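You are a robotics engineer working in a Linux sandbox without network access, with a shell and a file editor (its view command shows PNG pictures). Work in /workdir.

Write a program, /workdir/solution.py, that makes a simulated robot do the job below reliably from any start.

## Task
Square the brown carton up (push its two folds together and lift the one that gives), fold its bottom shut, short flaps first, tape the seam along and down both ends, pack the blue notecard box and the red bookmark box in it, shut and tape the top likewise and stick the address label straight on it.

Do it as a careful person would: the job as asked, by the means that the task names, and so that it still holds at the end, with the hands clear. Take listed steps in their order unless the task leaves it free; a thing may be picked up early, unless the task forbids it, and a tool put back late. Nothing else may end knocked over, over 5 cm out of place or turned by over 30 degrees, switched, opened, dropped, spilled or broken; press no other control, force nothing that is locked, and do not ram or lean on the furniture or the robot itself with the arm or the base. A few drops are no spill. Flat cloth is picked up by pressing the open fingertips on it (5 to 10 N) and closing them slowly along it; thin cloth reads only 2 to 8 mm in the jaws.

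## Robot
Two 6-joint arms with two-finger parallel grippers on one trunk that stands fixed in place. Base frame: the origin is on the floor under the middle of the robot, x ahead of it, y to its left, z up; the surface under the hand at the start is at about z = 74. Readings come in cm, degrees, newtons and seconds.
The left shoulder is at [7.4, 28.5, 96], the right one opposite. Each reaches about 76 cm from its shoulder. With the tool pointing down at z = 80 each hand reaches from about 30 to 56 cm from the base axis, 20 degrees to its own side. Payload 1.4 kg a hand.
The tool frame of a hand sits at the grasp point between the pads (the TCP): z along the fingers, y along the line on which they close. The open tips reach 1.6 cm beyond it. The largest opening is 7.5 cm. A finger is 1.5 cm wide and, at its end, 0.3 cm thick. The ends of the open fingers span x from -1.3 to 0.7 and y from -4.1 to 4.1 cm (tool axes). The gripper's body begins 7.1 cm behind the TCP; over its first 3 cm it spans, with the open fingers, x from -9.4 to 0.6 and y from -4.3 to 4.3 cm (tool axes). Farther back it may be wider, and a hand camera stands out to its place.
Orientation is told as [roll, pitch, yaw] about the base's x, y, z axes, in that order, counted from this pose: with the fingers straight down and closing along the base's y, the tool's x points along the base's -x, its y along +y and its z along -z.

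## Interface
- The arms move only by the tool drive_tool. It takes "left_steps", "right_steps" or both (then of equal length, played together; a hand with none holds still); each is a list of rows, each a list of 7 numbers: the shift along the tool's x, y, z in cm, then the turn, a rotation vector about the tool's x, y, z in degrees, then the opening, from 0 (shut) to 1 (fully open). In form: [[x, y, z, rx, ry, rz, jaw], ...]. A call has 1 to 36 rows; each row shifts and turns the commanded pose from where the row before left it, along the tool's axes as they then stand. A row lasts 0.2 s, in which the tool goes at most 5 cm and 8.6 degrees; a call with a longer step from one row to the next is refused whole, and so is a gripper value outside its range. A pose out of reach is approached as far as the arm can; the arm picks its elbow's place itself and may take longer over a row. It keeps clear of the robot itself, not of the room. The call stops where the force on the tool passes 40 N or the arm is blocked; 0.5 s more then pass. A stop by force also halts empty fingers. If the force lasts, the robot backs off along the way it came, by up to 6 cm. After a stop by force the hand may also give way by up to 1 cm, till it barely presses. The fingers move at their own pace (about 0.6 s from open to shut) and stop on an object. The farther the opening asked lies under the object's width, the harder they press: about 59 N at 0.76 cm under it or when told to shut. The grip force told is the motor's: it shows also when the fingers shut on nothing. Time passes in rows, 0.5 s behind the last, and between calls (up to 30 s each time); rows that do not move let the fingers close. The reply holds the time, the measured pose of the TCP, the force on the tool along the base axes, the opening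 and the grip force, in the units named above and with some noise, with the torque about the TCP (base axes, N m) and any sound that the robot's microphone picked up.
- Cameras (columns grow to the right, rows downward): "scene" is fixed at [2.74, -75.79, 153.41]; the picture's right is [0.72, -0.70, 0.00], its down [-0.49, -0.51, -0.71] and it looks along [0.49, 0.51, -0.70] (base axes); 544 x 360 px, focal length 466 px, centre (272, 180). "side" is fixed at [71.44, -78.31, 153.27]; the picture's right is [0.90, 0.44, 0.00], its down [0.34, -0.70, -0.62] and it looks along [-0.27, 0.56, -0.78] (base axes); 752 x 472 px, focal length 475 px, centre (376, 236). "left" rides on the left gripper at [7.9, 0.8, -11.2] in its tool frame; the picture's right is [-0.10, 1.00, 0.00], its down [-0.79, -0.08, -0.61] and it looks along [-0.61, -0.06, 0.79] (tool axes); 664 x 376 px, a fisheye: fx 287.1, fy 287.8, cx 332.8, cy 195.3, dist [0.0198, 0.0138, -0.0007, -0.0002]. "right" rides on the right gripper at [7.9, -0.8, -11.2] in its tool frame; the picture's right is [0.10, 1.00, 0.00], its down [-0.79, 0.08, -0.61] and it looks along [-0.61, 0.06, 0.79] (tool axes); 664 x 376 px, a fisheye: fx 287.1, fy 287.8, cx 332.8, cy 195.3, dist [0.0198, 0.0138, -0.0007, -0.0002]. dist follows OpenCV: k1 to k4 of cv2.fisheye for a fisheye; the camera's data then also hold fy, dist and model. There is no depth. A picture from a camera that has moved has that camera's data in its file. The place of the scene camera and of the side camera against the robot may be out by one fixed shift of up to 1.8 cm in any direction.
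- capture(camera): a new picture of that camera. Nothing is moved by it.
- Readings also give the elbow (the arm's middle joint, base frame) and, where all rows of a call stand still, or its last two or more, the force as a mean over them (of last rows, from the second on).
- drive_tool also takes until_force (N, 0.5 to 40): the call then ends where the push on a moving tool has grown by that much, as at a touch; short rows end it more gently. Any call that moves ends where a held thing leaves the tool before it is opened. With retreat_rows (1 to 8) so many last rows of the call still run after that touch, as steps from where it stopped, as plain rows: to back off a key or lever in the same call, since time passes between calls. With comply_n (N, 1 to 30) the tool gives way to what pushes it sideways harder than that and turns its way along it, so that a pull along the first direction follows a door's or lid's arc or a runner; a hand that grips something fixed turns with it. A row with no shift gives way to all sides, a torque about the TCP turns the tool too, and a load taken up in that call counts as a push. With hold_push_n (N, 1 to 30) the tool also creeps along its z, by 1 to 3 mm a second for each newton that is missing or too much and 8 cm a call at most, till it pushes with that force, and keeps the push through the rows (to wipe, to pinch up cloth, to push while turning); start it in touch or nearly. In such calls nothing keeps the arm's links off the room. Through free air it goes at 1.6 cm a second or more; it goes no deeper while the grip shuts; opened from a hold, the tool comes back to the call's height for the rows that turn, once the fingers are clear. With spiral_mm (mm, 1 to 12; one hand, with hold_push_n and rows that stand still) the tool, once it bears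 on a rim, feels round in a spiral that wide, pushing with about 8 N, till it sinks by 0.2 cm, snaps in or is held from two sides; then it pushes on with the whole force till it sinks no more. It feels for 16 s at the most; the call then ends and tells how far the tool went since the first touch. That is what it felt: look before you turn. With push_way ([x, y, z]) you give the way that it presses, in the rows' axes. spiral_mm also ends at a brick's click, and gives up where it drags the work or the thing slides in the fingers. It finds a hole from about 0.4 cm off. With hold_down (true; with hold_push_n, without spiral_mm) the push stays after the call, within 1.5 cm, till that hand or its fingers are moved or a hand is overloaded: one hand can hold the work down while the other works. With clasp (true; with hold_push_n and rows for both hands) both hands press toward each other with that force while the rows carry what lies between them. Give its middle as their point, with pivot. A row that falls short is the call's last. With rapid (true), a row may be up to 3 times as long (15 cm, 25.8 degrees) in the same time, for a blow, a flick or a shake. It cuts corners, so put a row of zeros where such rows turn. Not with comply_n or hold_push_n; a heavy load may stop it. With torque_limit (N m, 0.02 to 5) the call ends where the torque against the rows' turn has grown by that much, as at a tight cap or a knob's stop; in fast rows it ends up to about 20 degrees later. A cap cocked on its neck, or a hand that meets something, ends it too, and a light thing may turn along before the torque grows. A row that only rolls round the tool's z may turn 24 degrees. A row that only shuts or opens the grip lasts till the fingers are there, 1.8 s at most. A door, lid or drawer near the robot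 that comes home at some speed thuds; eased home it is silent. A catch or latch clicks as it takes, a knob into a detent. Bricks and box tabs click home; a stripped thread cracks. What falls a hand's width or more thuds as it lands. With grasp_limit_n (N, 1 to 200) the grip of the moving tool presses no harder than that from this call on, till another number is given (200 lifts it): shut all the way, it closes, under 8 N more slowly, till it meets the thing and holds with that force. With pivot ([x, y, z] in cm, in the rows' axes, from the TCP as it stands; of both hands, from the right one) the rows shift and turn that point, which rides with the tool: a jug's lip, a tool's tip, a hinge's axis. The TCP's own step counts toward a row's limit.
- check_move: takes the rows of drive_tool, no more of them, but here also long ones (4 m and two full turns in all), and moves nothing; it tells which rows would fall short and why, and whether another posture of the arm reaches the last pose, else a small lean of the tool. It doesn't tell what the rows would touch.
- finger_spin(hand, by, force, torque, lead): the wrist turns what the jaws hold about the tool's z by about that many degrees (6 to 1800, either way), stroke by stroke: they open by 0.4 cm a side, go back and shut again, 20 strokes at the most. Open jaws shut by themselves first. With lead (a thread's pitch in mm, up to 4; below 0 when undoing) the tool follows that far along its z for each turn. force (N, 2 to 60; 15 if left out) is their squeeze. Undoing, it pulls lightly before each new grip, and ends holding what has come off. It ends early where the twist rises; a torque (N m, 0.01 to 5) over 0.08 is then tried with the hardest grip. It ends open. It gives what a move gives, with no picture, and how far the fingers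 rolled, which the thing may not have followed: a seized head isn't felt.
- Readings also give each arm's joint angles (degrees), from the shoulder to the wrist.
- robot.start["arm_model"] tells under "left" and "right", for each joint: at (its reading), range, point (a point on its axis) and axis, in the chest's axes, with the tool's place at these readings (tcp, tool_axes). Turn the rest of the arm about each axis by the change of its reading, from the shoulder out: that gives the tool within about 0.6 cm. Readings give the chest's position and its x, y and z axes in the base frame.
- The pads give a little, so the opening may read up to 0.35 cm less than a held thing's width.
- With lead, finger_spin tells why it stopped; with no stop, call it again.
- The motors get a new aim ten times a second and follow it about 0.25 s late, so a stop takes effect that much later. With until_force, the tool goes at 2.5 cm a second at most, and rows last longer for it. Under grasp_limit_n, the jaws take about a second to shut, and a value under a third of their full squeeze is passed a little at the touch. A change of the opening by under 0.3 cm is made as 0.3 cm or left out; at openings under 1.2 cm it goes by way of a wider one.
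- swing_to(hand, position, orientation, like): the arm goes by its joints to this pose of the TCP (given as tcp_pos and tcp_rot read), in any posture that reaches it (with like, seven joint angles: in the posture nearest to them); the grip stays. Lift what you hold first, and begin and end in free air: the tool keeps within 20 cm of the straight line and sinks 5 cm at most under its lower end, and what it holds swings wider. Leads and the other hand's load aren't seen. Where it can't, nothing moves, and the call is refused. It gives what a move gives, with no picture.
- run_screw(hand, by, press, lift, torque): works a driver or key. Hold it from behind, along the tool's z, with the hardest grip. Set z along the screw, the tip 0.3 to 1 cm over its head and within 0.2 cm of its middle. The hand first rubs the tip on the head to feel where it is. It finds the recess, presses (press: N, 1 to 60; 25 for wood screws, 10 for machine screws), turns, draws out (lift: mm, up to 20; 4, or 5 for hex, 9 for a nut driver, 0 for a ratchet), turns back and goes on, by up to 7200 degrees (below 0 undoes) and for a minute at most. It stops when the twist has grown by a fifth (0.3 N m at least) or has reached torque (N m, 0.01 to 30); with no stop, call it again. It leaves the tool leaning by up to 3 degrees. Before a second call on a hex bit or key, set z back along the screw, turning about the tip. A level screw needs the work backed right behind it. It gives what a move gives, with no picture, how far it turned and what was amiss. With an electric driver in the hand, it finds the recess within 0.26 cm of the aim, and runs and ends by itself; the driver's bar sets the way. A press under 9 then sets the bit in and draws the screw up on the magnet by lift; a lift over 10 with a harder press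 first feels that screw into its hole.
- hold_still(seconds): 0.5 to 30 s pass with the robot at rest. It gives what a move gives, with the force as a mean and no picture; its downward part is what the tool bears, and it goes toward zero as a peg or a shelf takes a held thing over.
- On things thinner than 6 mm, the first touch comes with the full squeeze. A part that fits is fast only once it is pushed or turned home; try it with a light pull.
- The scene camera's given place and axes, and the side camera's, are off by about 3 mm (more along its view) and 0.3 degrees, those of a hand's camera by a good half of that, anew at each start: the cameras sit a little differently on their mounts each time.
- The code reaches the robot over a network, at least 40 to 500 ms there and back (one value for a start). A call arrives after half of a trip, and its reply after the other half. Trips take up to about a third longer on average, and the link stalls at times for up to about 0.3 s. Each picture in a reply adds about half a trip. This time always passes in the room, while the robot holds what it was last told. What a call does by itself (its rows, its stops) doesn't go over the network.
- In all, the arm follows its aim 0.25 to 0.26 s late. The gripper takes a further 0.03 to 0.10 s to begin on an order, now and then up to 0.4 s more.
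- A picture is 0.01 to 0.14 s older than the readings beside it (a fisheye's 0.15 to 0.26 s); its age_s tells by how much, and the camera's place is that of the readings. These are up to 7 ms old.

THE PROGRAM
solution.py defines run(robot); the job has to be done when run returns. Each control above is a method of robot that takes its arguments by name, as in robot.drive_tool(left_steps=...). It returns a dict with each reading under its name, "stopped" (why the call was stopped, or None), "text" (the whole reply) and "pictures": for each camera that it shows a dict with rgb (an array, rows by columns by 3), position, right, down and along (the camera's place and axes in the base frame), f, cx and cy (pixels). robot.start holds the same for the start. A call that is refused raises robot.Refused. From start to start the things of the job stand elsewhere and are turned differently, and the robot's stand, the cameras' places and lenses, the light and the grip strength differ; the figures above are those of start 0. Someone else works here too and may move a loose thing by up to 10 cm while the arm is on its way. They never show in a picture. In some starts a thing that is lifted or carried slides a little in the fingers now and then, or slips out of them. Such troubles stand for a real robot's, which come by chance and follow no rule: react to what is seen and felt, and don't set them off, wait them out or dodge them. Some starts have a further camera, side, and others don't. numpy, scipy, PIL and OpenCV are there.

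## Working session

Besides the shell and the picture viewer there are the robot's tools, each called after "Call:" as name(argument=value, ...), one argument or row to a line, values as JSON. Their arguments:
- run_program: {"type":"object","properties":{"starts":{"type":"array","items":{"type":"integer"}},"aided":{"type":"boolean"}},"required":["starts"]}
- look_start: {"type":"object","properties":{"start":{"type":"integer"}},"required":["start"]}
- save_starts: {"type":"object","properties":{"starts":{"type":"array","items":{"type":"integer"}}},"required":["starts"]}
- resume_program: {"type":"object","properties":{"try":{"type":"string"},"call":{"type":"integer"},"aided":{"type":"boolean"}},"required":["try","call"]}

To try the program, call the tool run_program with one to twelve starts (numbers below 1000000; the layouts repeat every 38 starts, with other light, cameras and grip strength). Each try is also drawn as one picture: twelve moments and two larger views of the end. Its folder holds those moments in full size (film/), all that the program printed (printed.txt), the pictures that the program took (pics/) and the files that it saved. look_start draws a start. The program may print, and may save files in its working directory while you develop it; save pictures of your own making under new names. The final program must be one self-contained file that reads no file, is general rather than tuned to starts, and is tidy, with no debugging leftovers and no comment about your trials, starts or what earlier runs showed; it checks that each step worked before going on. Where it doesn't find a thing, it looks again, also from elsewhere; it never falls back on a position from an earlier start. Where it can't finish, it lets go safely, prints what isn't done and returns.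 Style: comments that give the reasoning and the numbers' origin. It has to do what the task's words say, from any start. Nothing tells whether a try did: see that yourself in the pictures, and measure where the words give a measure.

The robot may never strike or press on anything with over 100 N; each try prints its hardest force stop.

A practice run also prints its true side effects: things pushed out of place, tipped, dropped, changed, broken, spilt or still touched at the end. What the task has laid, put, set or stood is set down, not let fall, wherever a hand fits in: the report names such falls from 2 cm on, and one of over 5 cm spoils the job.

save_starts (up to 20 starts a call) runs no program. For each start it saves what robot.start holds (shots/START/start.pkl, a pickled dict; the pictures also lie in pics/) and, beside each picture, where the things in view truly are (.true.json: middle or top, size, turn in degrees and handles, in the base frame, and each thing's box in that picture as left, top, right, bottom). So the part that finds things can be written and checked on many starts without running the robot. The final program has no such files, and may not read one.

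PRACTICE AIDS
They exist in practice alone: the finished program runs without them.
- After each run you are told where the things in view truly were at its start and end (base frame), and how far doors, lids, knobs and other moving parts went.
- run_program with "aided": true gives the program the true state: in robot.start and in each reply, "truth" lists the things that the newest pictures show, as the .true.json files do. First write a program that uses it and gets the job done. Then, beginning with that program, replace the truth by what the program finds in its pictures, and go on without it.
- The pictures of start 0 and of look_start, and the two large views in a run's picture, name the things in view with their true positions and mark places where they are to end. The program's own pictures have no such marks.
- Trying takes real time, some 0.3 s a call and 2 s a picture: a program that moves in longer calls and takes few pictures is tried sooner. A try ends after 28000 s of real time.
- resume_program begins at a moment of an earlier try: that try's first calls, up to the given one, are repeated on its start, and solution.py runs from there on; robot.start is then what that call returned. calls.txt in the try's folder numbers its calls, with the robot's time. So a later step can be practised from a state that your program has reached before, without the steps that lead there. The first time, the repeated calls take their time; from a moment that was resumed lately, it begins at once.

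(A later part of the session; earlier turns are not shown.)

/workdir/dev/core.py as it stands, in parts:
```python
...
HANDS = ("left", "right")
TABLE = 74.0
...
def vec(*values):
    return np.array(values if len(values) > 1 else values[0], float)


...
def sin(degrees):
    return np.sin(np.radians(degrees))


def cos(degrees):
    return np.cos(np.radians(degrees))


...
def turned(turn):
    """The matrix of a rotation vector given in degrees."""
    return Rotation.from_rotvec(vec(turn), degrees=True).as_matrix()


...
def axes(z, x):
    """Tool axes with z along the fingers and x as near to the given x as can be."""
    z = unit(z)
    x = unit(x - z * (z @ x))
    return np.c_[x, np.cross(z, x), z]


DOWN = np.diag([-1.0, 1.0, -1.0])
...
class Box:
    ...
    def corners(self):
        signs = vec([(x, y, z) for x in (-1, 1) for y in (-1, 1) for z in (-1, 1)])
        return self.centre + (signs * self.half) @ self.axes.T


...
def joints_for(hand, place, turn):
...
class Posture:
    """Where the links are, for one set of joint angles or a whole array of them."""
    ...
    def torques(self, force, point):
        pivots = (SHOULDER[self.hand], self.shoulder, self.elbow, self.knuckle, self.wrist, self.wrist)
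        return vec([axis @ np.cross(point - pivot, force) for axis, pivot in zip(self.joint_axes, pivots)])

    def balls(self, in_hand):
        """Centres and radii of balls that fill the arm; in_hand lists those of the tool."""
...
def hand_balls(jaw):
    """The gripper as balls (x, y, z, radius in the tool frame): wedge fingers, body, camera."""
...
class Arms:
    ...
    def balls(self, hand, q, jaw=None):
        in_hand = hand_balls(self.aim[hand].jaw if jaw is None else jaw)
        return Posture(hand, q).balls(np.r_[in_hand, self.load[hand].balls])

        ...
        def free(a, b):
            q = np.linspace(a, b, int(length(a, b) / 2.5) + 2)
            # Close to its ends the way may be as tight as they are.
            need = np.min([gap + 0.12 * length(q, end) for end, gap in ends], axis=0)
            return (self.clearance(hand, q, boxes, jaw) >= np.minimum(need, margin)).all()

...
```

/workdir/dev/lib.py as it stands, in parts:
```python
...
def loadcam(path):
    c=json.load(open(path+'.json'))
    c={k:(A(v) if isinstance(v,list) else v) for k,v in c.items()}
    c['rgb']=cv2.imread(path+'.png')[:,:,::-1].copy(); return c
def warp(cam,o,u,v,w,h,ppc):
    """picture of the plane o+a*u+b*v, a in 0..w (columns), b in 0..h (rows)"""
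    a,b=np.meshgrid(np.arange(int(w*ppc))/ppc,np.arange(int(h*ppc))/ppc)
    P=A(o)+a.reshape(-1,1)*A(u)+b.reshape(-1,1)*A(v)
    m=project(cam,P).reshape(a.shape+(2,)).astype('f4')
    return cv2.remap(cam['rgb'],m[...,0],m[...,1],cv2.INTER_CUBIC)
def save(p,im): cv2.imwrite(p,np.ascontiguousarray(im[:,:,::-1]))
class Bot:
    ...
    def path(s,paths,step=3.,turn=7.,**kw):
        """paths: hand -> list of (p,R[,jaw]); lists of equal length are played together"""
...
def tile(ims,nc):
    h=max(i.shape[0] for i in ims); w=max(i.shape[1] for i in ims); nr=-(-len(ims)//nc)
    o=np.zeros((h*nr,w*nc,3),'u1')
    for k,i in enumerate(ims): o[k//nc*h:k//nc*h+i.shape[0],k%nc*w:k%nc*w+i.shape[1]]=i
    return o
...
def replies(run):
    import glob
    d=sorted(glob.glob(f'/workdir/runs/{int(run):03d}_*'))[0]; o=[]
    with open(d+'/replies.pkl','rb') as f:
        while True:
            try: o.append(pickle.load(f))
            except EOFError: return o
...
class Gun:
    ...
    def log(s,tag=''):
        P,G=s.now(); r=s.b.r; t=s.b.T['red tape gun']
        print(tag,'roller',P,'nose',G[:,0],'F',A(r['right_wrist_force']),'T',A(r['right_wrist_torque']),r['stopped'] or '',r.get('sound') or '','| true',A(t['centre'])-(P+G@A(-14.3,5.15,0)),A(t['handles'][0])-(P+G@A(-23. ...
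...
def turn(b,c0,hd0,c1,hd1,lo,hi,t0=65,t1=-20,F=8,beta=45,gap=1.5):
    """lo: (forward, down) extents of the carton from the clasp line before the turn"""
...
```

View /workdir/v/a.png

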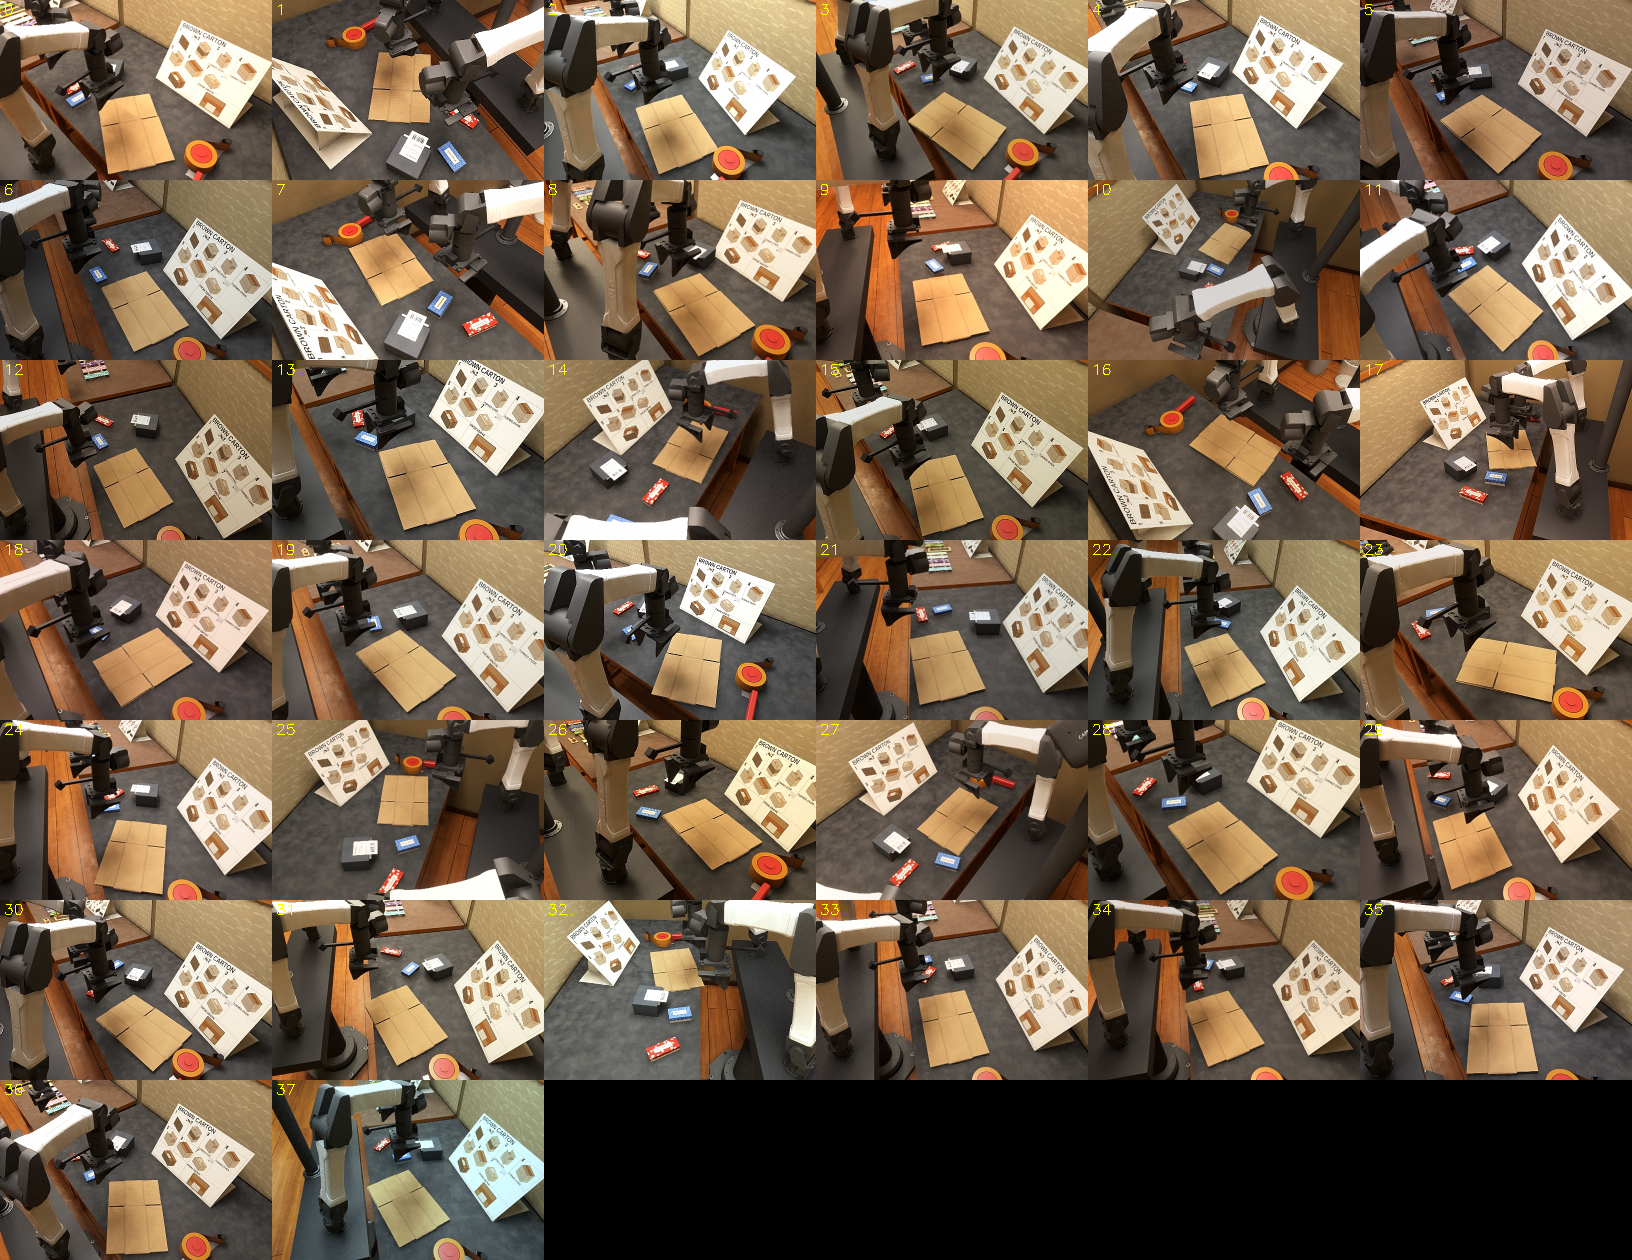

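```bash
cd /workdir && python3 - <<'E'
import sys; sys.path.insert(0,'dev'); import lib,cv2,numpy as np,glob
fs=sorted(glob.glob('runs/053_start33/pics/*_right.png'))[1:7]
ims=[]
for f in fs:
    c=lib.loadcam(f[:-4]); 
    w=lib.warp(c,(85,40,74),(0,-1,0),(-1,0,0),110,65,4)
    g=cv2.cvtColor(w,cv2.COLOR_RGB2GRAY).astype('f4')+5; l=np.log(g); b=cv2.GaussianBlur(l,(0,0),.8)-cv2.GaussianBlur(l,(0,0),5)
    ims+=[cv2.resize(c['rgb'],(460,260)),w,np.repeat(np.clip(128+b*1200,0,255).astype('u1')[...,None],3,2)]
lib.save('v/a.png',lib.tile(ims,3))
E
```

```text
(no output)
```

View /workdir/v/a.png

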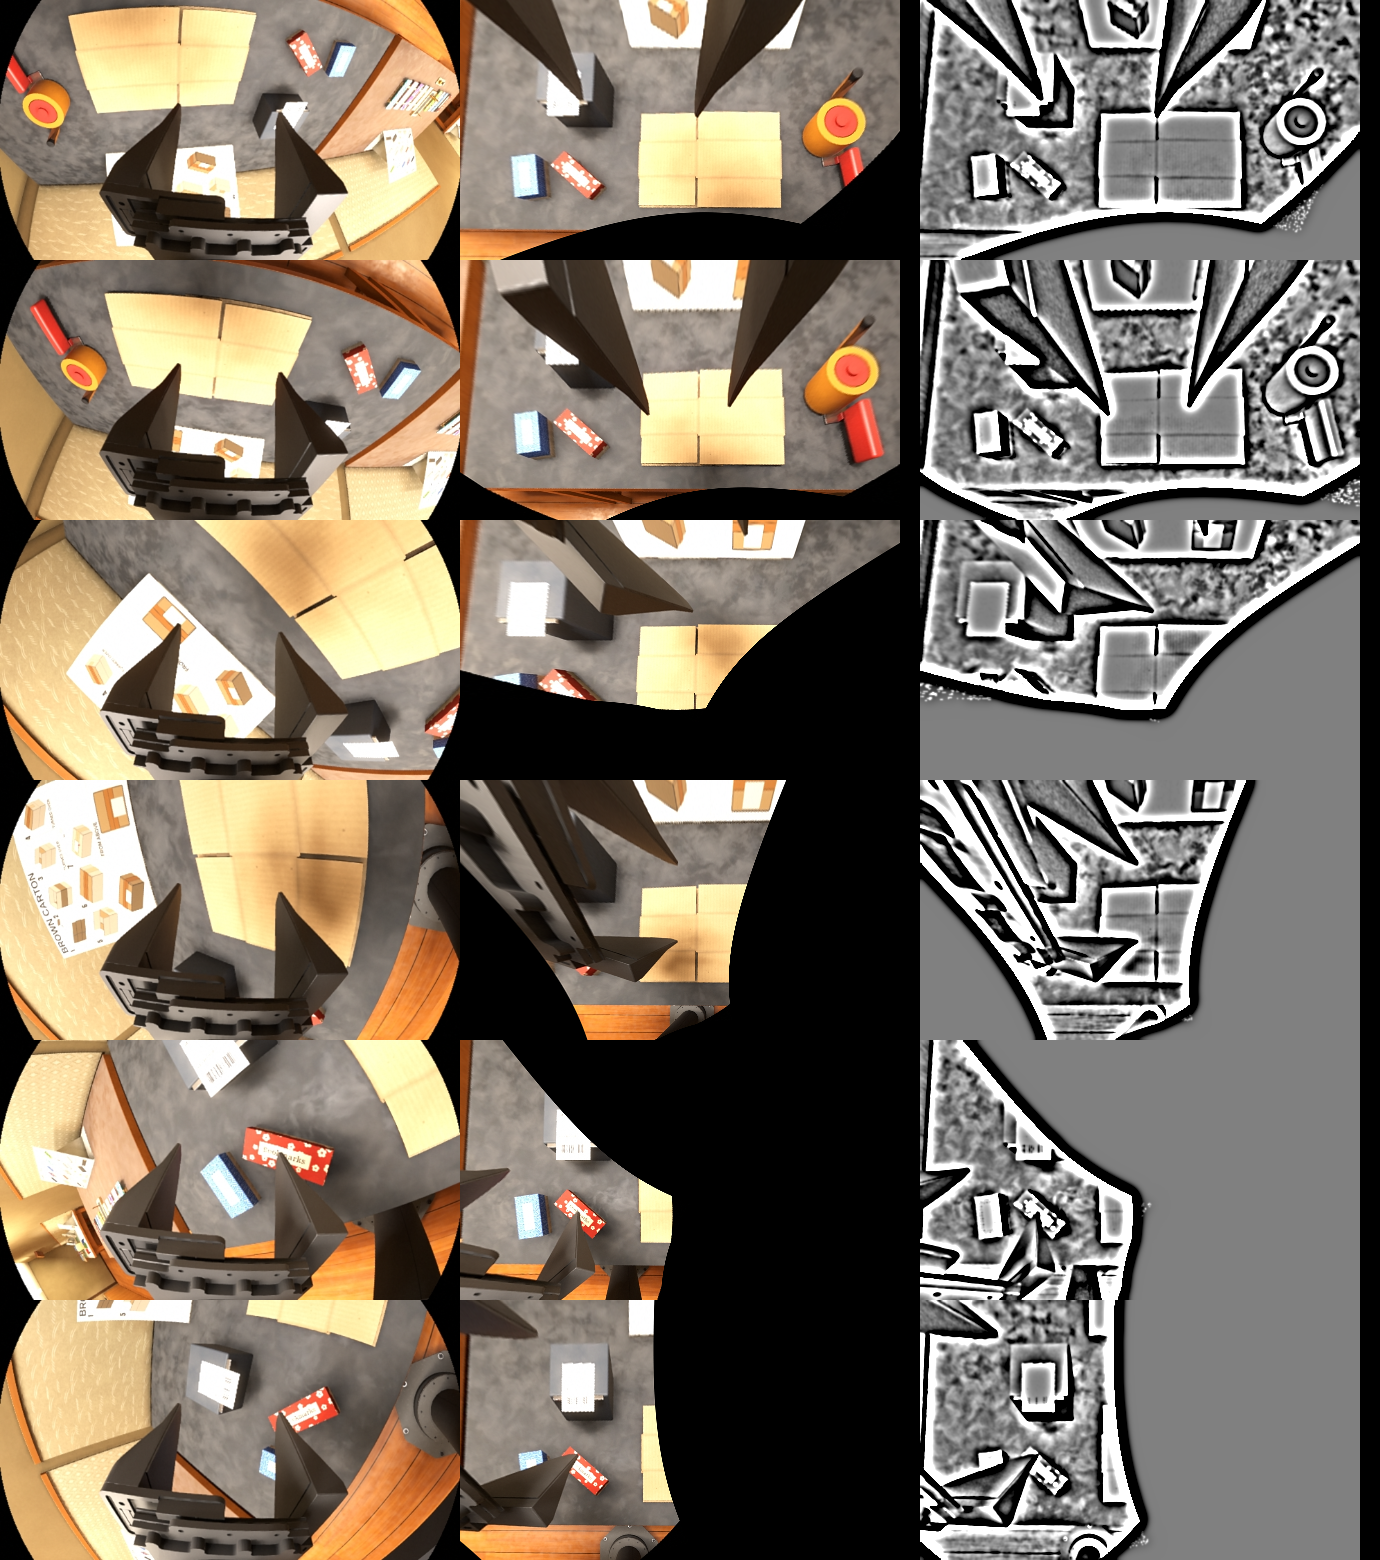

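```bash
cd /workdir && cat dev/mock.py && cat vw pv lg && python3 - <<'E'
import pickle,numpy as np,sys
sys.path.insert(0,'dev'); from core import *
np.set_printoptions(precision=3,suppress=True,linewidth=170)
for s in (0,5,17,21,33):
    st=pickle.load(open(f'shots/{s}/start.pkl','rb'))
    for h in HANDS:
        p=st['pictures'][h]; R=Rotation.from_euler('xyz',st[h+'_tcp_rot'],degrees=True).as_matrix()@DOWN
        print(s,h,(vec(p['position'])-st[h+'_tcp_pos'])@R,vec(p['along'])@R,vec(p['right'])@R,p['f'],p['fy'],p['cx'],p['cy'],p['dist'],p['rgb'].shape, st[h+'_tcp_pos'])
print({k:(v if k!='rgb' else v.dtype) for k,v in st['pictures']['scene'].items()})
E
```

```text
"""kinematic dry run of solution.py: python3 dev/mock.py START | python3 dev/mock.py rRUN[:idx] | rRUN@t"""
import sys,glob,runpy; sys.path.insert(0,'/workdir/dev')
from lib import *
import lib
class Refused(Exception): pass
class Mock:
    Refused=Refused
    def __init__(s,arg):
        run=arg.startswith('r')
        st=pickle.load(open(f'/workdir/shots/{0 if run else int(arg)%38}/start.pkl','rb'))
        s.kin={h:Kin(st['arm_model'][h]) for h in('left','right')}; s.pics=st['pictures']; cmd=None
        if run:
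            a=arg[1:].replace('@',':').split(':'); rs=[(r,c) for r,c in replies(a[0]) if 't' in r]
            if '@' in arg: r,cmd=min(rs,key=lambda x:abs(x[0]['t']-float(a[1])))
            else: r,cmd=rs[int(a[1]) if len(a)>1 else -1]
            st={**st,**r}
        else: st['truth']=[t for f in glob.glob(f'/workdir/shots/{int(arg)%38}/pics/*.true.json') for t in json.load(open(f))['things']]
        s.start=st; s.r=dict(st); s.q={h:A(st[h+'_joint angles'])[IDX] for h in s.kin}; s.n=0; s.rows=0
        s.cmd={h:s.kin[h].fk(s.q[h]) for h in s.kin}
        if cmd: s.cmd={h:cmd.get('command',cmd)[h][:2] for h in s.kin}
    def rep(s):
        s.n+=1; s.r=dict(s.r); s.r['t']+=1
        for h in s.kin:
            p,R=s.kin[h].fk(s.q[h]); s.r[h+'_tcp_pos']=list(p); s.r[h+'_tcp_rot']=list(R2rpy(R)); s.r[h+'_joint angles']=list(np.insert(s.q[h],2,0))
        s.r['pictures']={}; s.r['stopped']=None; return s.r
    def drive_tool(s,left_steps=None,right_steps=None,rapid=False,**kw):
        s.rows+=len(left_steps or right_steps)
        for h,rows in(('left',left_steps),('right',right_steps)):
            if rows is None: continue
            assert 1<=len(rows)<=36
            p,R=s.cmd[h]
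            for r in rows:
                r=A(r); assert np.linalg.norm(r[:3])<=5*(3 if rapid else 1) and np.linalg.norm(r[3:6])<=8.6*(3 if rapid else 1) and 0<=r[6]<=1,r
                p=p+R@r[:3]; R=R@Ro.from_rotvec(r[3:6],degrees=True).as_matrix()
                s.q[h],e=s.kin[h].ik(p,R,s.q[h],0)
                if e>0.3: print('MOCK short',h,p,s.q[h],file=sys.stderr)
            s.r[h+'_grip_width']=7.5*r[6]; s.cmd[h]=(p,R)
        return s.rep()
    def hold_still(s,seconds): return s.rep()
    def capture(s,camera): return {'pictures':{camera:s.pics[camera]},'stopped':None}
if __name__=='__main__':
    os.makedirs('/tmp/mock',exist_ok=True); os.chdir('/tmp/mock')
    m=Mock(sys.argv[1])
    if '-v' not in sys.argv: sys.stdout=open('/tmp/mock/out.txt','w')
    runpy.run_path('/workdir/solution.py',run_name='sol')['run'](m); print('mock ok',m.n,'calls',m.rows,'rows',file=sys.stderr)
#!/usr/bin/env python3
"""vw RUN cam n x y z fov [px]: the last n pictures of that camera, centred on a point"""
import sys; sys.path.insert(0,'/workdir/dev')
from lib import *
a=sys.argv[1:]; n=int(a[2]); px=int(a[7]) if len(a)>7 else 400
ps=[p for c in a[1].split(',') for p in pics(a[0],c)[-n:]]
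save('/workdir/v/a.png',tile([look(p,A([float(v) for v in a[3:6]]),float(a[6]),px) for p in ps],min(len(ps),1300//px)))
#!/usr/bin/env python3
"""pv RUN cam[,cam] n [cols] [scale]: the last n raw pictures"""
import sys; sys.path.insert(0,'/workdir/dev')
from lib import *
a=sys.argv[1:]; ps=[p['rgb'] for c in a[1].split(',') for p in pics(a[0],c)[-int(a[2]):]]
k=float(a[4]) if len(a)>4 else 1
save('/workdir/v/a.png',tile([cv2.resize(p,None,fx=k,fy=k,interpolation=cv2.INTER_AREA) for p in ps],int(a[3]) if len(a)>3 else 2))
#!/bin/bash
d=$(ls -d /workdir/runs/* | tail -1); [ -n "$1" ] && d=$(ls -d /workdir/runs/$(printf %03d $1)_*)
cat $d/log.txt
0 left [  7.754   0.747 -11.166] [-0.609 -0.061  0.791] [-0.098  0.995  0.001] 287.1 287.8 332.8 195.3 [ 0.02   0.014 -0.001 -0.   ] (376, 664, 3) [27.25, 2.46, 95.6]
0 right [  7.88   -0.79  -11.382] [-0.609  0.057  0.791] [0.096 0.995 0.002] 287.1 287.8 332.8 195.3 [ 0.02   0.014 -0.001 -0.   ] (376, 664, 3) [28.09, -27.58, 95.53]
5 left [  7.839   0.682 -11.208] [-0.609 -0.06   0.791] [-0.097  0.995  0.001] 287.1 287.8 332.8 195.3 [ 0.02   0.014 -0.001 -0.   ] (376, 664, 3) [32.28, 52.81, 95.64]
5 right [  7.921  -0.787 -11.341] [-0.61   0.059  0.79 ] [0.098 0.995 0.001] 287.1 287.8 332.8 195.3 [ 0.02   0.014 -0.001 -0.   ] (376, 664, 3) [31.13, -11.72, 95.54]
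17 left [  7.989   0.642 -11.15 ] [-0.609 -0.06   0.791] [-0.098  0.995  0.001] 287.1 287.8 332.8 195.3 [ 0.02   0.014 -0.001 -0.   ] (376, 664, 3) [30.76, 12.95, 100.84]
17 right [  7.913  -0.772 -11.349] [-0.608  0.059  0.791] [0.098 0.995 0.001] 287.1 287.8 332.8 195.3 [ 0.02   0.014 -0.001 -0.   ] (376, 664, 3) [30.94, -12.42, 95.55]
21 left [  7.912   0.616 -11.157] [-0.609 -0.059  0.791] [-0.097  0.995 -0.001] 287.1 287.8 332.8 195.3 [ 0.02   0.014 -0.001 -0.   ] (376, 664, 3) [31.0, 12.51, 100.69]
21 right [  7.91   -0.78  -11.362] [-0.609  0.061  0.791] [ 0.099  0.995 -0.001] 287.1 287.8 332.8 195.3 [ 0.02   0.014 -0.001 -0.   ] (376, 664, 3) [30.23, -14.25, 99.54]
33 left [  7.722   0.839 -11.168] [-0.608 -0.06   0.791] [-0.098  0.995 -0.   ] 287.1 287.8 332.8 195.3 [ 0.02   0.014 -0.001 -0.   ] (376, 664, 3) [31.19, 12.14, 99.09]
33 right [  7.88   -0.79  -11.375] [-0.609  0.06   0.791] [ 0.097  0.995 -0.001] 287.1 287.8 332.8 195.3 [ 0.02   0.014 -0.001 -0.   ] (376, 664, 3) [31.06, -11.86, 95.51]
{'position': array([ 36.27, -68.14, 154.29]), 'right': array([ 0.969, -0.246,  0.   ]), 'down': array([-0.187, -0.737, -0.649]), 'along': array([ 0.16 ,  0.629, -0.76 ]), 'f': 399.3, 'cx': 272.0, 'cy': 180.0, 'age_s': 0.108, 'rgb': dtype('uint8')}
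```

```bash
cd /workdir && python3 - <<'E'
import pickle,numpy as np,sys,glob,json
sys.path.insert(0,'dev'); from core import *
np.set_printoptions(precision=4,suppress=True,linewidth=170)
def reps(d):
    o=[]
    with open(d+'/replies.pkl','rb') as f:
        while True:
            try:o.append(pickle.load(f))
            except EOFError: return o
for s in (17,33):
    d=f'runs/053_start{s}'; rs=reps(d); M={'left':[],'right':[]}
    for i,(r,c) in enumerate(rs):
        if 't' in r: last=r; continue
        for h in HANDS:
            f=glob.glob(f'{d}/pics/{i:03d}_{h}.json')
            if f:
                p=json.load(open(f[0])); R=Rotation.from_euler('xyz',last[h+'_tcp_rot'],degrees=True).as_matrix()@DOWN
                M[h].append(np.r_[(vec(p['position'])-last[h+'_tcp_pos'])@R,vec(p['right'])@R,vec(p['along'])@R])
    for h in HANDS: print(s,h,len(M[h]),np.median(M[h],0),np.std(M[h],0))
print(rs[4][0].keys(), rs[5][0].keys())
E
head -12 runs/053_start17/calls.txt | cut -c1-200
```

```text
17 left 5 [  7.4965 -17.5714 -13.8287  -0.2735   0.8225   0.1258  -0.6031  -0.3634   0.71  ] [ 3.5927 26.3035 12.7534  0.6307  0.3817  0.2978  0.3315  0.3914  0.1762]
17 right 10 [ 3.1605 -2.9192 -7.8167  0.4785  0.1347 -0.0972 -0.0589  0.3964  0.5085] [ 9.5202 10.1881 10.797   0.5231  0.7057  0.381   0.5673  0.4926  0.395 ]
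33 left 4 [  6.572  -21.6709  -5.6826  -0.7427   0.31    -0.1134  -0.2428  -0.8152   0.4676] [ 7.5622 23.6202 10.138   0.3425  0.4727  0.3606  0.2594  0.2992  0.1985]
33 right 13 [  5.403    0.6776 -13.0236   0.0882   0.3027   0.1113  -0.188    0.1901   0.5037] [17.4292 22.4582 13.8335  0.5598  0.4825  0.6265  0.4198  0.6296  0.4072]
dict_keys(['stopped', 'taken', 'truth']) dict_keys(['stopped', 't', 'left_tcp_pos', 'left_tcp_rot', 'left_wrist_force', 'left_wrist_torque', 'left_grip_width', 'left_gripper_force', 'left_joint angles', 'left_elbow', 'right_tcp_pos', 'right_tcp_rot', 'right_wrist_force', 'right_wrist_torque', 'right_grip_width', 'right_gripper_force', 'right_joint angles', 'right_elbow', "right joints allow a turn about the tool's z of", 'chest position', 'chest axes', 'truth'])
1 4.2 s drive_tool
2 6.0 s drive_tool
3 7.5 s hold_still
4 8.0 s capture
5 10.4 s drive_tool
6 11.9 s hold_still
7 12.4 s capture
8 15.6 s drive_tool
9 17.2 s hold_still
10 17.7 s capture
11 20.8 s drive_tool
12 22.2 s hold_still
```

```bash
cd /workdir && python3 - <<'E'
import pickle,numpy as np,sys,glob,json
sys.path.insert(0,'dev'); from core import *
np.set_printoptions(precision=4,suppress=True,linewidth=170)
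def reps(d):
    o=[]
    with open(d+'/replies.pkl','rb') as f:
        while True:
            try:o.append(pickle.load(f))
            except EOFError: return o
for s in (17,33):
    d=f'runs/053_start{s}'; rs=reps(d); M={'left':[],'right':[]}
    fs=[f for f in sorted(glob.glob(d+'/pics/*.json')) if '/000_' not in f]; k=0
    for i,(r,c) in enumerate(rs):
        if 't' in r: last=r; continue
        f=fs[k]; k+=1; h=f.split('_')[-1][:-5]
        if h in M:
                p=json.load(open(f)); R=Rotation.from_euler('xyz',last[h+'_tcp_rot'],degrees=True).as_matrix()@DOWN
                M[h].append(np.r_[(vec(p['position'])-last[h+'_tcp_pos'])@R,vec(p['right'])@R,vec(p['along'])@R])
    for h in HANDS: print(s,h,len(M[h]),np.median(M[h],0),np.std(M[h],0))
print(rs[4][0]['taken'])
E
```

```text
17 left 12 [  7.8523   0.6856 -11.1618  -0.0967   0.9953   0.0006  -0.6094  -0.0595   0.7907] [0.092  0.0581 0.0333 0.0007 0.0001 0.0009 0.0004 0.001  0.0003]
17 right 45 [  7.8477  -0.7639 -11.3133   0.0982   0.9952   0.      -0.609    0.0601   0.7909] [0.0444 0.0545 0.0283 0.0007 0.0001 0.0011 0.0005 0.001  0.0004]
33 left 12 [  7.9318   0.8719 -11.1301  -0.0974   0.9952   0.0001  -0.6086  -0.0597   0.7913] [0.0888 0.0655 0.0258 0.0006 0.     0.0007 0.0005 0.0008 0.0004]
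33 right 45 [  7.8406  -0.8024 -11.3133   0.0974   0.9953  -0.0004  -0.6092   0.0598   0.7909] [0.0505 0.0719 0.0333 0.0006 0.0001 0.0006 0.0005 0.0007 0.0004]
```

```bash
cd /workdir && cat >> dev/lib.py <<'E'
def reps(d):
    o=[]
    with open(d+'/replies.pkl','rb') as f:
        while True:
            try:o.append(pickle.load(f))
            except EOFError: return o
def shots(d):
    """(camera name, picture, last reading, truth dict) for each capture of a run folder"""
    import glob
    fs=[f for f in sorted(glob.glob(d+'/pics/[0-9]*.png')) if '/000_' not in f]; o=[]; T={}; last=None
    for r,c in reps(d):
        T={**T,**{t['name']:t for t in r.get('truth',[]) or []}}
        if 't' in r: last=r; continue
        f=fs[len(o)]; o.append((f.split('_')[-1][:-4],loadcam(f[:-4]),last,T))
    return o
E
python3 - <<'E'
import pickle,numpy as np,sys,glob,json
sys.path.insert(0,'dev'); from core import *; import lib
np.set_printoptions(precision=3,suppress=True,linewidth=170)
for s in (17,33):
    S=lib.shots(f'runs/053_start{s}')
    for h in HANDS:
        M=[];N=[]
        for n,p,r,T in S:
            if n!=h: continue
            q=vec(r[h+'_joint angles'])[lib.IDX]; k=1 if h=='right' else -1
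            q=vec(k*q[0],q[1],q[2],q[3],-k*(q[4]-90),k*q[5]); P=Posture(h,q)
            M.append(np.r_[(p['position']-P.place)@P.turn,p['right']@P.turn,p['along']@P.turn]); N.append(np.r_[vec(r[h+'_tcp_pos'])-P.place,(vec(r[h+'_tcp_pos'])-P.place)@P.turn])
        print(s,h,np.mean(M,0),np.std(M,0),'tcp-fk',np.mean(N,0),np.std(N,0))
E
```

```text
17 left [  7.808   0.698 -11.154  -0.096   0.995   0.     -0.609  -0.059   0.791] [0.09  0.065 0.034 0.001 0.    0.001 0.001 0.001 0.001] tcp-fk [ 0.006 -0.027  0.    -0.046  0.003  0.015] [0.037 0.032 0.04  0.03  0.027 0.029]
17 right [  7.798  -0.777 -11.302   0.098   0.995   0.     -0.609   0.06    0.791] [0.051 0.062 0.028 0.001 0.    0.001 0.001 0.001 0.001] tcp-fk [ 0.013  0.012  0.015 -0.054  0.001  0.014] [0.036 0.044 0.038 0.032 0.028 0.02 ]
33 left [  7.88    0.857 -11.137  -0.097   0.995   0.     -0.609  -0.06    0.791] [0.092 0.073 0.021 0.001 0.    0.001 0.001 0.001 0.   ] tcp-fk [ 0.001 -0.023  0.014 -0.045 -0.006 -0.001] [0.036 0.031 0.027 0.026 0.028 0.014]
33 right [  7.787  -0.798 -11.3     0.097   0.995  -0.     -0.609   0.06    0.791] [0.057 0.071 0.04  0.001 0.    0.001 0.001 0.001 0.   ] tcp-fk [ 0.014  0.012  0.017 -0.059  0.003  0.012] [0.041 0.047 0.034 0.026 0.031 0.02 ]
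```

```bash
cd /workdir && cat > /tmp/cal.py <<'E'
import sys,pickle,time,itertools
sys.path.insert(0,'/workdir/dev')
from core import *
import lib
np.set_printoptions(precision=2,suppress=True,linewidth=170)
class View:
    def __init__(s,name,p):
        s.name=name; s.rgb=p['rgb']; s.place=vec(p['position']); s.turn=Rotation.from_matrix(np.c_[p['right'],p['down'],p['along']]).as_matrix()
        s.focal=vec(p['f'],p.get('fy',p['f'])); s.middle=vec(p['cx'],p['cy']); s.bend=p['dist'] if p.get('model')=='fisheye' else None
    def pixels(s,points):
        p=(points-s.place)@s.turn
        if s.bend is None: return s.middle+s.focal*p[...,:2]/np.maximum(p[...,2:],1e-3)
        r=np.linalg.norm(p[...,:2],axis=-1,keepdims=True)+1e-9; a=np.arctan2(r,p[...,2:])
        return s.middle+s.focal*p[...,:2]/r*a*np.polyval([*s.bend[::-1],1],a*a)
def grav(hand,q):
    P=Posture(hand,q)
    def add(m,p,upto):
        x=P.torques(-Z*m*9.81,p); x[upto:]=0; return x
    return (add(1.3,(P.shoulder+P.elbow)/2,2)+add(1.2,(P.elbow+P.knuckle)/2,3)+add(.4,P.wrist,4)+add(1.0,P.wrist+P.turn@vec(1,0,5),6))/100
PPC=3
GRID=np.stack(np.broadcast_arrays(*np.ix_(np.arange(18,96,1/PPC),np.arange(-76,52,1/PPC)),TABLE),-1)
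def cover(v,centres,radii):
    m=np.zeros(v.rgb.shape[:2],'u1'); a=np.arange(0,360,24)[:,None]
    for c,r in zip(centres,radii):
        d=c-v.place; D=np.linalg.norm(d)
        if D<r+.5 or d@v.turn[:,2]<0: continue
        R=axes(d,v.turn[:,0]+1e-3); ring=c+r*D/np.sqrt(D*D-r*r)*(R[:,0]*cos(a)+R[:,1]*sin(a))
        cv2.fillPoly(m,[np.clip(v.pixels(ring),-3000,3000).astype('i4')],1)
    return m
def grain(v):
    px=v.pixels(GRID).astype('f4')
    get=lambda im:cv2.remap(im,px[...,0],px[...,1],cv2.INTER_LINEAR)
    rgb=get(cv2.GaussianBlur(v.rgb.astype('f4'),(0,0),.7)); ray=GRID-v.place; dist=np.linalg.norm(ray,axis=-1)
    ok=(get((1-v.hidden).astype('f4'))>.99)&(-ray[...,2]/dist>.4)&(ray@v.turn[:,2]/dist>.45)
    L=np.log(rgb+6); lum=L.mean(-1); ch=L-lum[...,None]
    grey=ok&(np.abs(ch).max(-1)<.25)&(lum>3)&(lum<5.3)
    if grey.sum()<200: return np.zeros(ok.shape,'f4'),np.zeros(ok.shape,'f4')
    ok&=(np.abs(ch-np.median(ch[grey],0)).max(-1)<.1)&(np.abs(lum-np.median(lum[grey]))<.6)
    ok=cv2.erode(ok.astype('u1'),np.ones((5,5),'u1')).astype('f4')
    bl=lambda s:cv2.GaussianBlur(lum*ok,(0,0),s*PPC)/(cv2.GaussianBlur(ok,(0,0),s*PPC)+1e-4)
    return (np.clip(bl(.25)-bl(1.2),-.07,.07)*ok).astype('f4'),ok
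def matches(a,b,reach):
    (ga,ma),(gb,mb)=a,b; h=4*PPC; r=int(reach*PPC); o=[]
    box=lambda m:cv2.blur(m,(2*h+1,2*h+1))
    good=(box(ma)>.85)&(box(mb)>.85); ga=np.pad(ga,h+r); gb=np.pad(gb,h+r)
    for i,j in np.argwhere(good[::5*PPC,::5*PPC])*5*PPC:
        sc=cv2.matchTemplate(gb[i:i+2*(h+r)+1,j:j+2*(h+r)+1],ga[i+r:i+r+2*h+1,j+r:j+r+2*h+1],cv2.TM_CCOEFF_NORMED)
        k,l=np.unravel_index(sc.argmax(),sc.shape)
        if sc[k,l]>.65 and 0<k<2*r and 0<l<2*r:
            pk=lambda s:(s[2]-s[0])/(2*(2*s[1]-s[0]-s[2])+1e-9)
            o.append((GRID[i,j],GRID[i,j]+vec(k-r+pk(sc[k-1:k+2,l]),l-r+pk(sc[k,l-1:l+2]),0)/PPC))
    return vec(o).reshape(-1,2,3)
def load(d,start,n=12):
    st=pickle.load(open(f'/workdir/shots/{start}/start.pkl','rb')); mount={}
    for h in HANDS:
        v=View(h,st['pictures'][h]); R=Rotation.from_euler('xyz',st[h+'_tcp_rot'],degrees=True).as_matrix()@DOWN
        mount[h]=((v.place-st[h+'_tcp_pos'])@R,R.T@v.turn)
    V=[]
    for name,p,r,T in lib.shots(d):
        if name!='scene' and sum(v.name==name for v in V)>=n: continue
        v=View(name,p); v.hidden=np.zeros(v.rgb.shape[:2],'u1')
        for h in HANDS:
            q=joints_for(h,vec(r[h+'_tcp_pos']),Rotation.from_euler('xyz',r[h+'_tcp_rot'],degrees=True).as_matrix()@DOWN)
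            c,rad=Posture(h,q).balls(hand_balls(1)); v.hidden|=cover(v,c,rad+(.3 if h==name else 2))
        if name!='scene':
            R=v.turn@mount[name][1].T; v.q=joints_for(name,v.place-R@mount[name][0],R); v.g=grav(name,v.q)
        v.told=(v.place,v.turn); V.append(v)
    return V,mount
def poses(V,mount,x,free):
    o=[]
    for i,v in enumerate(V):
        if v.name=='scene': o.append((v.told[0]+x[15:18],turned(x[18:21])@v.told[1])); continue
        k=HANDS.index(v.name); P=Posture(v.name,v.q+x[6*k:6*k+6]+x[33:39]*v.g+(x[39+6*i:45+6*i] if free else 0)); m=x[21+6*k:27+6*k]
        o.append((P.place+x[12:15]+P.turn@(mount[v.name][0]+m[:3]),P.turn@turned(m[3:])@mount[v.name][1]))
    return vec([a for a,_ in o]),vec([b for _,b in o])
def calibrate(V,mount,free=False,flex=(0,0,0,0,0,0),fsig=.3,verbose=True):
    sig=np.r_[[3]*12,[1.5]*3,[.3]*3,[.3]*3,([.15]*3+[.2]*3)*2,[fsig]*6,[.15]*(6*len(V)*free)]; x0=np.zeros(len(sig)); x0[33:39]=flex; x=x0.copy()
    for reach,scale in((7,1),(2.5,.3),(1.2,.12)):
        t=time.time(); G=[grain(v) for v in V]; I=[];Ry=[]
        for i,j in itertools.combinations(range(len(V)),2):
            m=matches(G[i],G[j],reach)
            if len(m)>=3:
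                I+=[(i,j)]*len(m); Ry.append(np.stack([(m[:,0]-V[i].place)@V[i].turn,(m[:,1]-V[j].place)@V[j].turn],1))
        I=np.array(I); Ry=np.concatenate(Ry); t1=time.time()
        def res(x):
            p,R=poses(V,mount,x,free); d=np.einsum('nkij,nkj->nki',R[I],Ry); hit=p[I]+d*((TABLE-p[I][...,2])/d[...,2])[...,None]
            return np.r_[(hit[:,0]-hit[:,1])[:,:2].ravel()/scale,(x-x0)/sig*.7]
        o=least_squares(res,x,loss='cauchy',x_scale=sig,max_nfev=15); x=o.x; e=o.fun[:-len(x)]*scale
        for v,p,R in zip(V,*poses(V,mount,x,free)): v.place,v.turn=p,R
        if verbose: print(f' n {len(I)} med {np.median(abs(e)):.3f} out {np.mean(abs(e)>.5):.2f} t {t1-t:.1f}+{time.time()-t1:.1f} scene',(I==len(V)-1).sum())
    return x
if __name__=='__main__':
  for s in (17,33,21):
    V,mount=load(f'/workdir/runs/053_start{s}',s); x=calibrate(V,mount)
    print(s,'L',x[:6],'R',x[6:12],'b',x[12:15],'scene',x[15:21],'\n  mount',x[21:33],'flex',x[33:39])
    pickle.dump(x,open(f'/tmp/x{s}.pkl','wb'))
E
python3 /tmp/cal.py
```

```text
 n 573 med 0.110 out 0.03 t 0.9+1.8 scene 129
 n 685 med 0.090 out 0.01 t 1.0+1.5 scene 140
 n 721 med 0.081 out 0.01 t 0.9+1.1 scene 146
17 L [ 2.02 -2.39  1.35  2.04 -2.79 -0.24] R [ 1.   -2.51  0.64 -0.57  0.79  1.77] b [ 1.34  1.52 -0.29] scene [-0.04 -0.04 -4.1  -0.73 -0.14  1.12] 
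  mount [-0.4  -0.32  0.12 -0.59 -0.07  0.04 -0.07  0.19 -0.44  0.1  -0.09 -0.03] flex [ 0.    0.14  0.21  0.12  0.85 -1.25]
 n 317 med 0.119 out 0.02 t 0.8+1.8 scene 71
 n 552 med 0.078 out 0.01 t 0.9+1.3 scene 116
 n 588 med 0.076 out 0.01 t 0.9+0.9 scene 102
33 L [ 1.06 -1.33  1.14  0.42 -0.05  5.06] R [ 1.66 -1.56  0.74 -2.55 -0.9  -0.52] b [-1.29 -0.69 -0.13] scene [ 0.04  0.03 -0.89 -0.04  0.12  1.57] 
  mount [-0.08 -0.02 -0.23  0.01 -0.19  0.02 -0.02  0.14 -0.52 -0.22 -0.01 -0.04] flex [0.   0.08 0.08 0.08 0.2  1.85]
 n 265 med 0.130 out 0.02 t 0.8+1.9 scene 39
 n 495 med 0.076 out 0.00 t 0.9+0.9 scene 72
 n 415 med 0.062 out 0.00 t 0.9+1.2 scene 71
21 L [-1.36 -1.23  0.97 -0.84  0.84  1.45] R [-2.12 -1.    0.56  2.37  2.18  3.98] b [1.   0.03 0.05] scene [-0.03 -0.   -1.81  0.06  0.66 -1.22] 
  mount [ 0.04  0.31 -0.57  0.5   0.05 -0.03 -0.38  0.13  0.06 -0.19  0.17 -0.02] flex [-0.    0.07  0.05  0.21  1.2   1.51]
```

```bash
cd /workdir && cat > /tmp/cal2.py <<'E'
import sys; sys.path.insert(0,'/tmp')
from cal import *
import cal
def poses(V,mount,x):
    p=np.zeros((len(V),3)); R=np.zeros((len(V),3,3)); free=x[39:].reshape(-1,6)
    for k,h in enumerate(HANDS):
        i=[n for n,v in enumerate(V) if v.name==h]
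        P=Posture(h,vec([V[n].q for n in i])+x[6*k:6*k+6]+x[33:39]*vec([V[n].g for n in i])+free[i]); m=x[21+6*k:27+6*k]
        p[i]=P.place+x[12:15]+P.turn@(mount[h][0]+m[:3]); R[i]=P.turn@turned(m[3:])@mount[h][1]
    for i,v in enumerate(V):
        if v.name=='scene': p[i]=v.told[0]+x[15:18]; R[i]=turned(x[18:21])@v.told[1]
    return p,R
def calibrate(V,mount,flex=(0,0,0,0,0,0),fsig=.3,js=.12,verbose=True):
    sig=np.r_[[3]*12,[1.2]*3,[.3]*3,[.3]*3,([.15]*3+[.2]*3)*2,[fsig]*6,np.tile(js*vec(1,1,1,1,1,1),len(V))]; x0=np.zeros(len(sig)); x0[33:39]=flex; x=x0.copy()
    for reach,scale in((7,1),(2.5,.25),(1.2,.1)):
        t=time.time(); G=[grain(v) for v in V]; I=[];Ry=[]
        for i,j in itertools.combinations(range(len(V)),2):
            m=matches(G[i],G[j],reach)
            if len(m)>=3:
                I+=[(i,j)]*len(m); Ry.append(np.stack([(m[:,0]-V[i].place)@V[i].turn,(m[:,1]-V[j].place)@V[j].turn],1))
        I=np.array(I); Ry=np.concatenate(Ry); t1=time.time()
        def err(x):
            p,R=poses(V,mount,x); d=np.einsum('nkij,nkj->nki',R[I],Ry); k=(TABLE-p[I][...,2])/d[...,2]; hit=p[I]+d*k[...,None]
            return (hit[:,0]-hit[:,1])[:,:2]/k.mean(1)[:,None]
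        def res(x):
            e=err(x)/scale
            return np.r_[(e/(1+(e*e).sum(1,keepdims=True)/2)**.4).ravel(),(x-x0)/sig]
        o=least_squares(res,x,x_scale=sig,max_nfev=8); x=o.x; e=err(x)
        for v,p,R in zip(V,*poses(V,mount,x)): v.place,v.turn=p,R
        if verbose: print(f' n {len(I)} med {np.median(abs(e)):.3f} out {np.mean(abs(e)>.5):.2f} t {t1-t:.1f}+{time.time()-t1:.1f} scene',(I==len(V)-1).sum())
    return x
def check(s,x):
    D=pickle.load(open(f'/tmp/gun{s}.pkl','rb'))
    Q=vec([joints_for('right',vec(r['right_tcp_pos']),Rotation.from_euler('xyz',r['right_tcp_rot'],degrees=True).as_matrix()@DOWN) for r,_,_ in D]); H=vec([g['handles'][0] for _,g,_ in D]); C=vec([g['centre'] for _,g,_ in D])
    g=[]
    for q in Q:
        P=Posture('right',q); g.append(grav('right',q)+P.torques(-4.3*Z,P.place+P.turn@vec(-8,1.5,2))/100)
    P=Posture('right',Q+x[6:12]+x[33:39]*vec(g))
    for nm,A in(('handle',H),('centre',C)):
        h=np.einsum('nij,ni->nj',P.turn,A-P.place-x[12:15]); e=A-(P.place+x[12:15]+P.turn@h.mean(0))
        o=least_squares(lambda y:(A-P.place-x[12:15]-y[:3]-P.turn@y[3:]).ravel(),np.r_[0,0,0,h.mean(0)])
        print('  ',nm,h.mean(0),h.std(0),'after shift',o.x,o.fun.std().round(2))
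if __name__=='__main__':
  for s in (17,33,21):
    V,mount=load(f'/workdir/runs/053_start{s}',s); x=calibrate(V,mount)
    print(s,'L',x[:6],'R',x[6:12],'b',x[12:15],'scene',x[15:21],'\n  mount',x[21:33],'flex',x[33:39],'free',x[39:].reshape(-1,6)[:-1].std(0))
    check(s,x)
    pickle.dump(x,open(f'/tmp/x{s}.pkl','wb'))
E
python3 /tmp/cal2.py
```

```text
 n 573 med 0.097 out 0.03 t 0.9+1.0 scene 129
 n 842 med 0.036 out 0.00 t 1.1+1.1 scene 156
 n 698 med 0.024 out 0.00 t 0.9+0.9 scene 135
17 L [ 2.18 -0.3  -0.54  2.82 -2.19  0.48] R [ 0.66 -1.53  0.3  -0.85  0.63  1.8 ] b [ 1.5   0.05 -0.5 ] scene [-0.09 -0.   -0.75  0.   -0.22  1.01] 
  mount [-0.12 -0.08 -0.06 -0.24 -0.26  0.03  0.12  0.08 -0.4  -0.1  -0.17 -0.02] flex [ 0.    0.07  0.12  0.06 -0.56 -0.07] free [0.08 0.07 0.06 0.04 0.1  0.06]
   handle [ 2.86 -0.3  -1.84] [0.89 0.85 0.68] after shift [-1.47 -0.61  0.37  2.75 -0.03 -0.93] 0.27
   centre [-5.84  1.32  1.64] [0.87 0.88 0.69] after shift [-1.45 -0.63  0.34 -5.97  1.59  2.53] 0.29
 n 317 med 0.098 out 0.02 t 0.8+0.7 scene 71
 n 557 med 0.040 out 0.00 t 0.9+1.0 scene 119
 n 553 med 0.029 out 0.00 t 0.9+0.9 scene 122
33 L [ 0.78  0.21 -0.74  1.15  0.55  4.87] R [ 1.37 -0.61  0.31 -2.98 -0.98 -0.27] b [-0.68 -0.61  0.12] scene [ 0.04  0.04 -0.18 -0.26 -0.15  0.96] 
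  mount [-0.21 -0.01  0.01  0.03 -0.07  0.02  0.1   0.06 -0.34 -0.25 -0.02 -0.03] flex [-0.    0.04  0.07  0.24 -0.24 -0.  ] free [0.07 0.03 0.04 0.03 0.07 0.04]
   handle [ 2.6  -0.11 -0.9 ] [0.3  0.24 0.25] after shift [-0.11  0.08  0.21  2.69 -0.14 -0.75] 0.24
   centre [-5.91  1.53  3.01] [0.3  0.25 0.31] after shift [-0.11  0.05  0.2  -5.83  1.52  3.15] 0.27
 n 265 med 0.127 out 0.02 t 0.8+0.8 scene 39
 n 551 med 0.040 out 0.01 t 1.0+0.9 scene 83
 n 478 med 0.026 out 0.00 t 0.9+0.9 scene 72
21 L [-0.95 -2.31  1.86 -0.52  0.87  1.22] R [-1.56 -0.48 -0.3   2.52  1.99  3.89] b [ 0.83 -0.01 -0.3 ] scene [-0.05  0.   -0.56 -0.36  0.15 -0.69] 
  mount [ 0.09  0.16 -0.35 -0.03 -0.05 -0.05 -0.23  0.09  0.03 -0.27  0.01 -0.01] flex [-0.    0.05  0.03  0.21  0.09 -0.06] free [0.07 0.04 0.03 0.03 0.07 0.04]
   handle [ 2.53  0.21 -1.38] [0.21 0.11 0.32] after shift [ 0.21  0.17 -0.2   2.58  0.12 -1.63] 0.19
   centre [-6.08  1.96  2.13] [0.22 0.15 0.52] after shift [-0.04 -0.4  -0.03 -6.23  2.2   2.19] 0.29
```

```bash
cd /workdir && cat > /tmp/c3.py <<'E'
import sys; sys.path.insert(0,'/tmp')
from cal import *
import json
for s in (0,1,2,3,5,8,17,21,33):
  for cam in('scene','side'):
    v=View(cam,lib.loadcam(f'/workdir/shots/{s}/pics/000_{cam}')); T=json.load(open(f'/workdir/shots/{s}/pics/000_{cam}.true.json'))['things']
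    o=[]
    for t in T:
        if t['name'] in('blue notecard box','red bookmark box','label feeder','brown carton','address label'):
            px=v.pixels(Box(vec(t['centre']),turned(Z*t['yaw']),vec(t['size'])/2).corners()); b=np.r_[px.min(0),px.max(0)]
            e=(vec(t['box'])-b); d=np.linalg.norm(vec(t['centre'])-v.place); o.append((e[:2]+e[2:])/2*d/v.focal)
    print(s,cam,np.median(o,0),np.std(o,0))
E
python3 /tmp/c3.py
```

```text
0 scene [ 2.19 -0.76] [2.1  0.92]
0 side [ 0.09 -0.45] [0.18 0.08]
1 scene [0.38 0.14] [0.42 1.08]Traceback (most recent call last):
  File "/tmp/c3.py", line 11, in <module>
    e=(vec(t['box'])-b); d=np.linalg.norm(vec(t['centre'])-v.place); o.append((e[:2]+e[2:])/2*d/v.focal)
           ~^^^^^^^
KeyError: 'box'
```

```bash
cd /workdir && sed -i "s/if t\['name'\] in(/if 'box' in t and t['name'] in(/" /tmp/c3.py && sed -i "s/print(s,cam,np.median(o,0),np.std(o,0))/print(s,cam,*o)/" /tmp/c3.py && python3 /tmp/c3.py
```

```text
0 scene [ 0.87 -0.35] [-1.23  0.49] [ 3.97 -1.98] [ 3.5  -1.17]
0 side [ 0.03 -0.41] [-0.02 -0.6 ] [ 0.15 -0.42] [ 0.44 -0.48]
1 scene [-0.26  2.51] [0.72 0.08] [0.98 1.18] [0.38 0.14] [ 0.29 -0.56]
1 side [-0.78 -2.44] [-2.41 -1.83] [-4.73 -4.67]
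2 scene [-1.71 -0.37] [-2.13 -0.68] [ 2.1  -1.32] [ 0.96 -1.24]
2 side [1.93 6.4 ] [-0.24 -0.43] [-0.26 -0.33] [-0.41 -0.39] [-0.79 -0.27]
3 scene [ 0.34 -0.78] [ 0.37 -1.27] [ 0.46 -0.94] [ 0.65 -1.6 ]
3 side [ 0.74 -0.93] [ 0.91 -1.  ] [ 0.78 -0.93] [ 1.46 -0.83]
5 scene [-0.24  0.65] [-6.08 -0.46] [-0.07 -0.28]
5 side [-0.97  5.14] [ 0.45 -0.63] [ 1.01 -0.69] [ 3.09 -0.47]
8 scene [ 0.05 -0.9 ] [ 2.76 -0.38] [ 1.37 -0.83]
8 side [-0.67  0.87] [ 0.06 -1.14] [-0.02 -1.11] [-0.1  -1.09]
17 scene [2.07 6.22] [ 0.97 -0.21] [ 0.87 -0.04] [ 0.8 -0. ] [ 0.44 -0.31]
17 side [2.79 2.61] [ 0.62 -0.61] [ 0.71 -0.58] [ 0.49 -0.53] [ 0.46 -0.53]
21 scene [-0.7  -1.13] [-0.82 -0.92] [-0.41 -1.05]
21 side [2.3  6.38] [ 0.19 -0.49] [ 0.25 -0.58] [ 0.08 -0.52]
33 scene [ 3.72 -1.5 ] [ 0.83 -0.6 ] [ 0.71 -0.64] [ 0.87 -0.74]
33 side [1.21 6.63] [-0.69 -0.85] [-0.65 -0.92] [-0.81 -0.86] [-1.22 -0.85]
```

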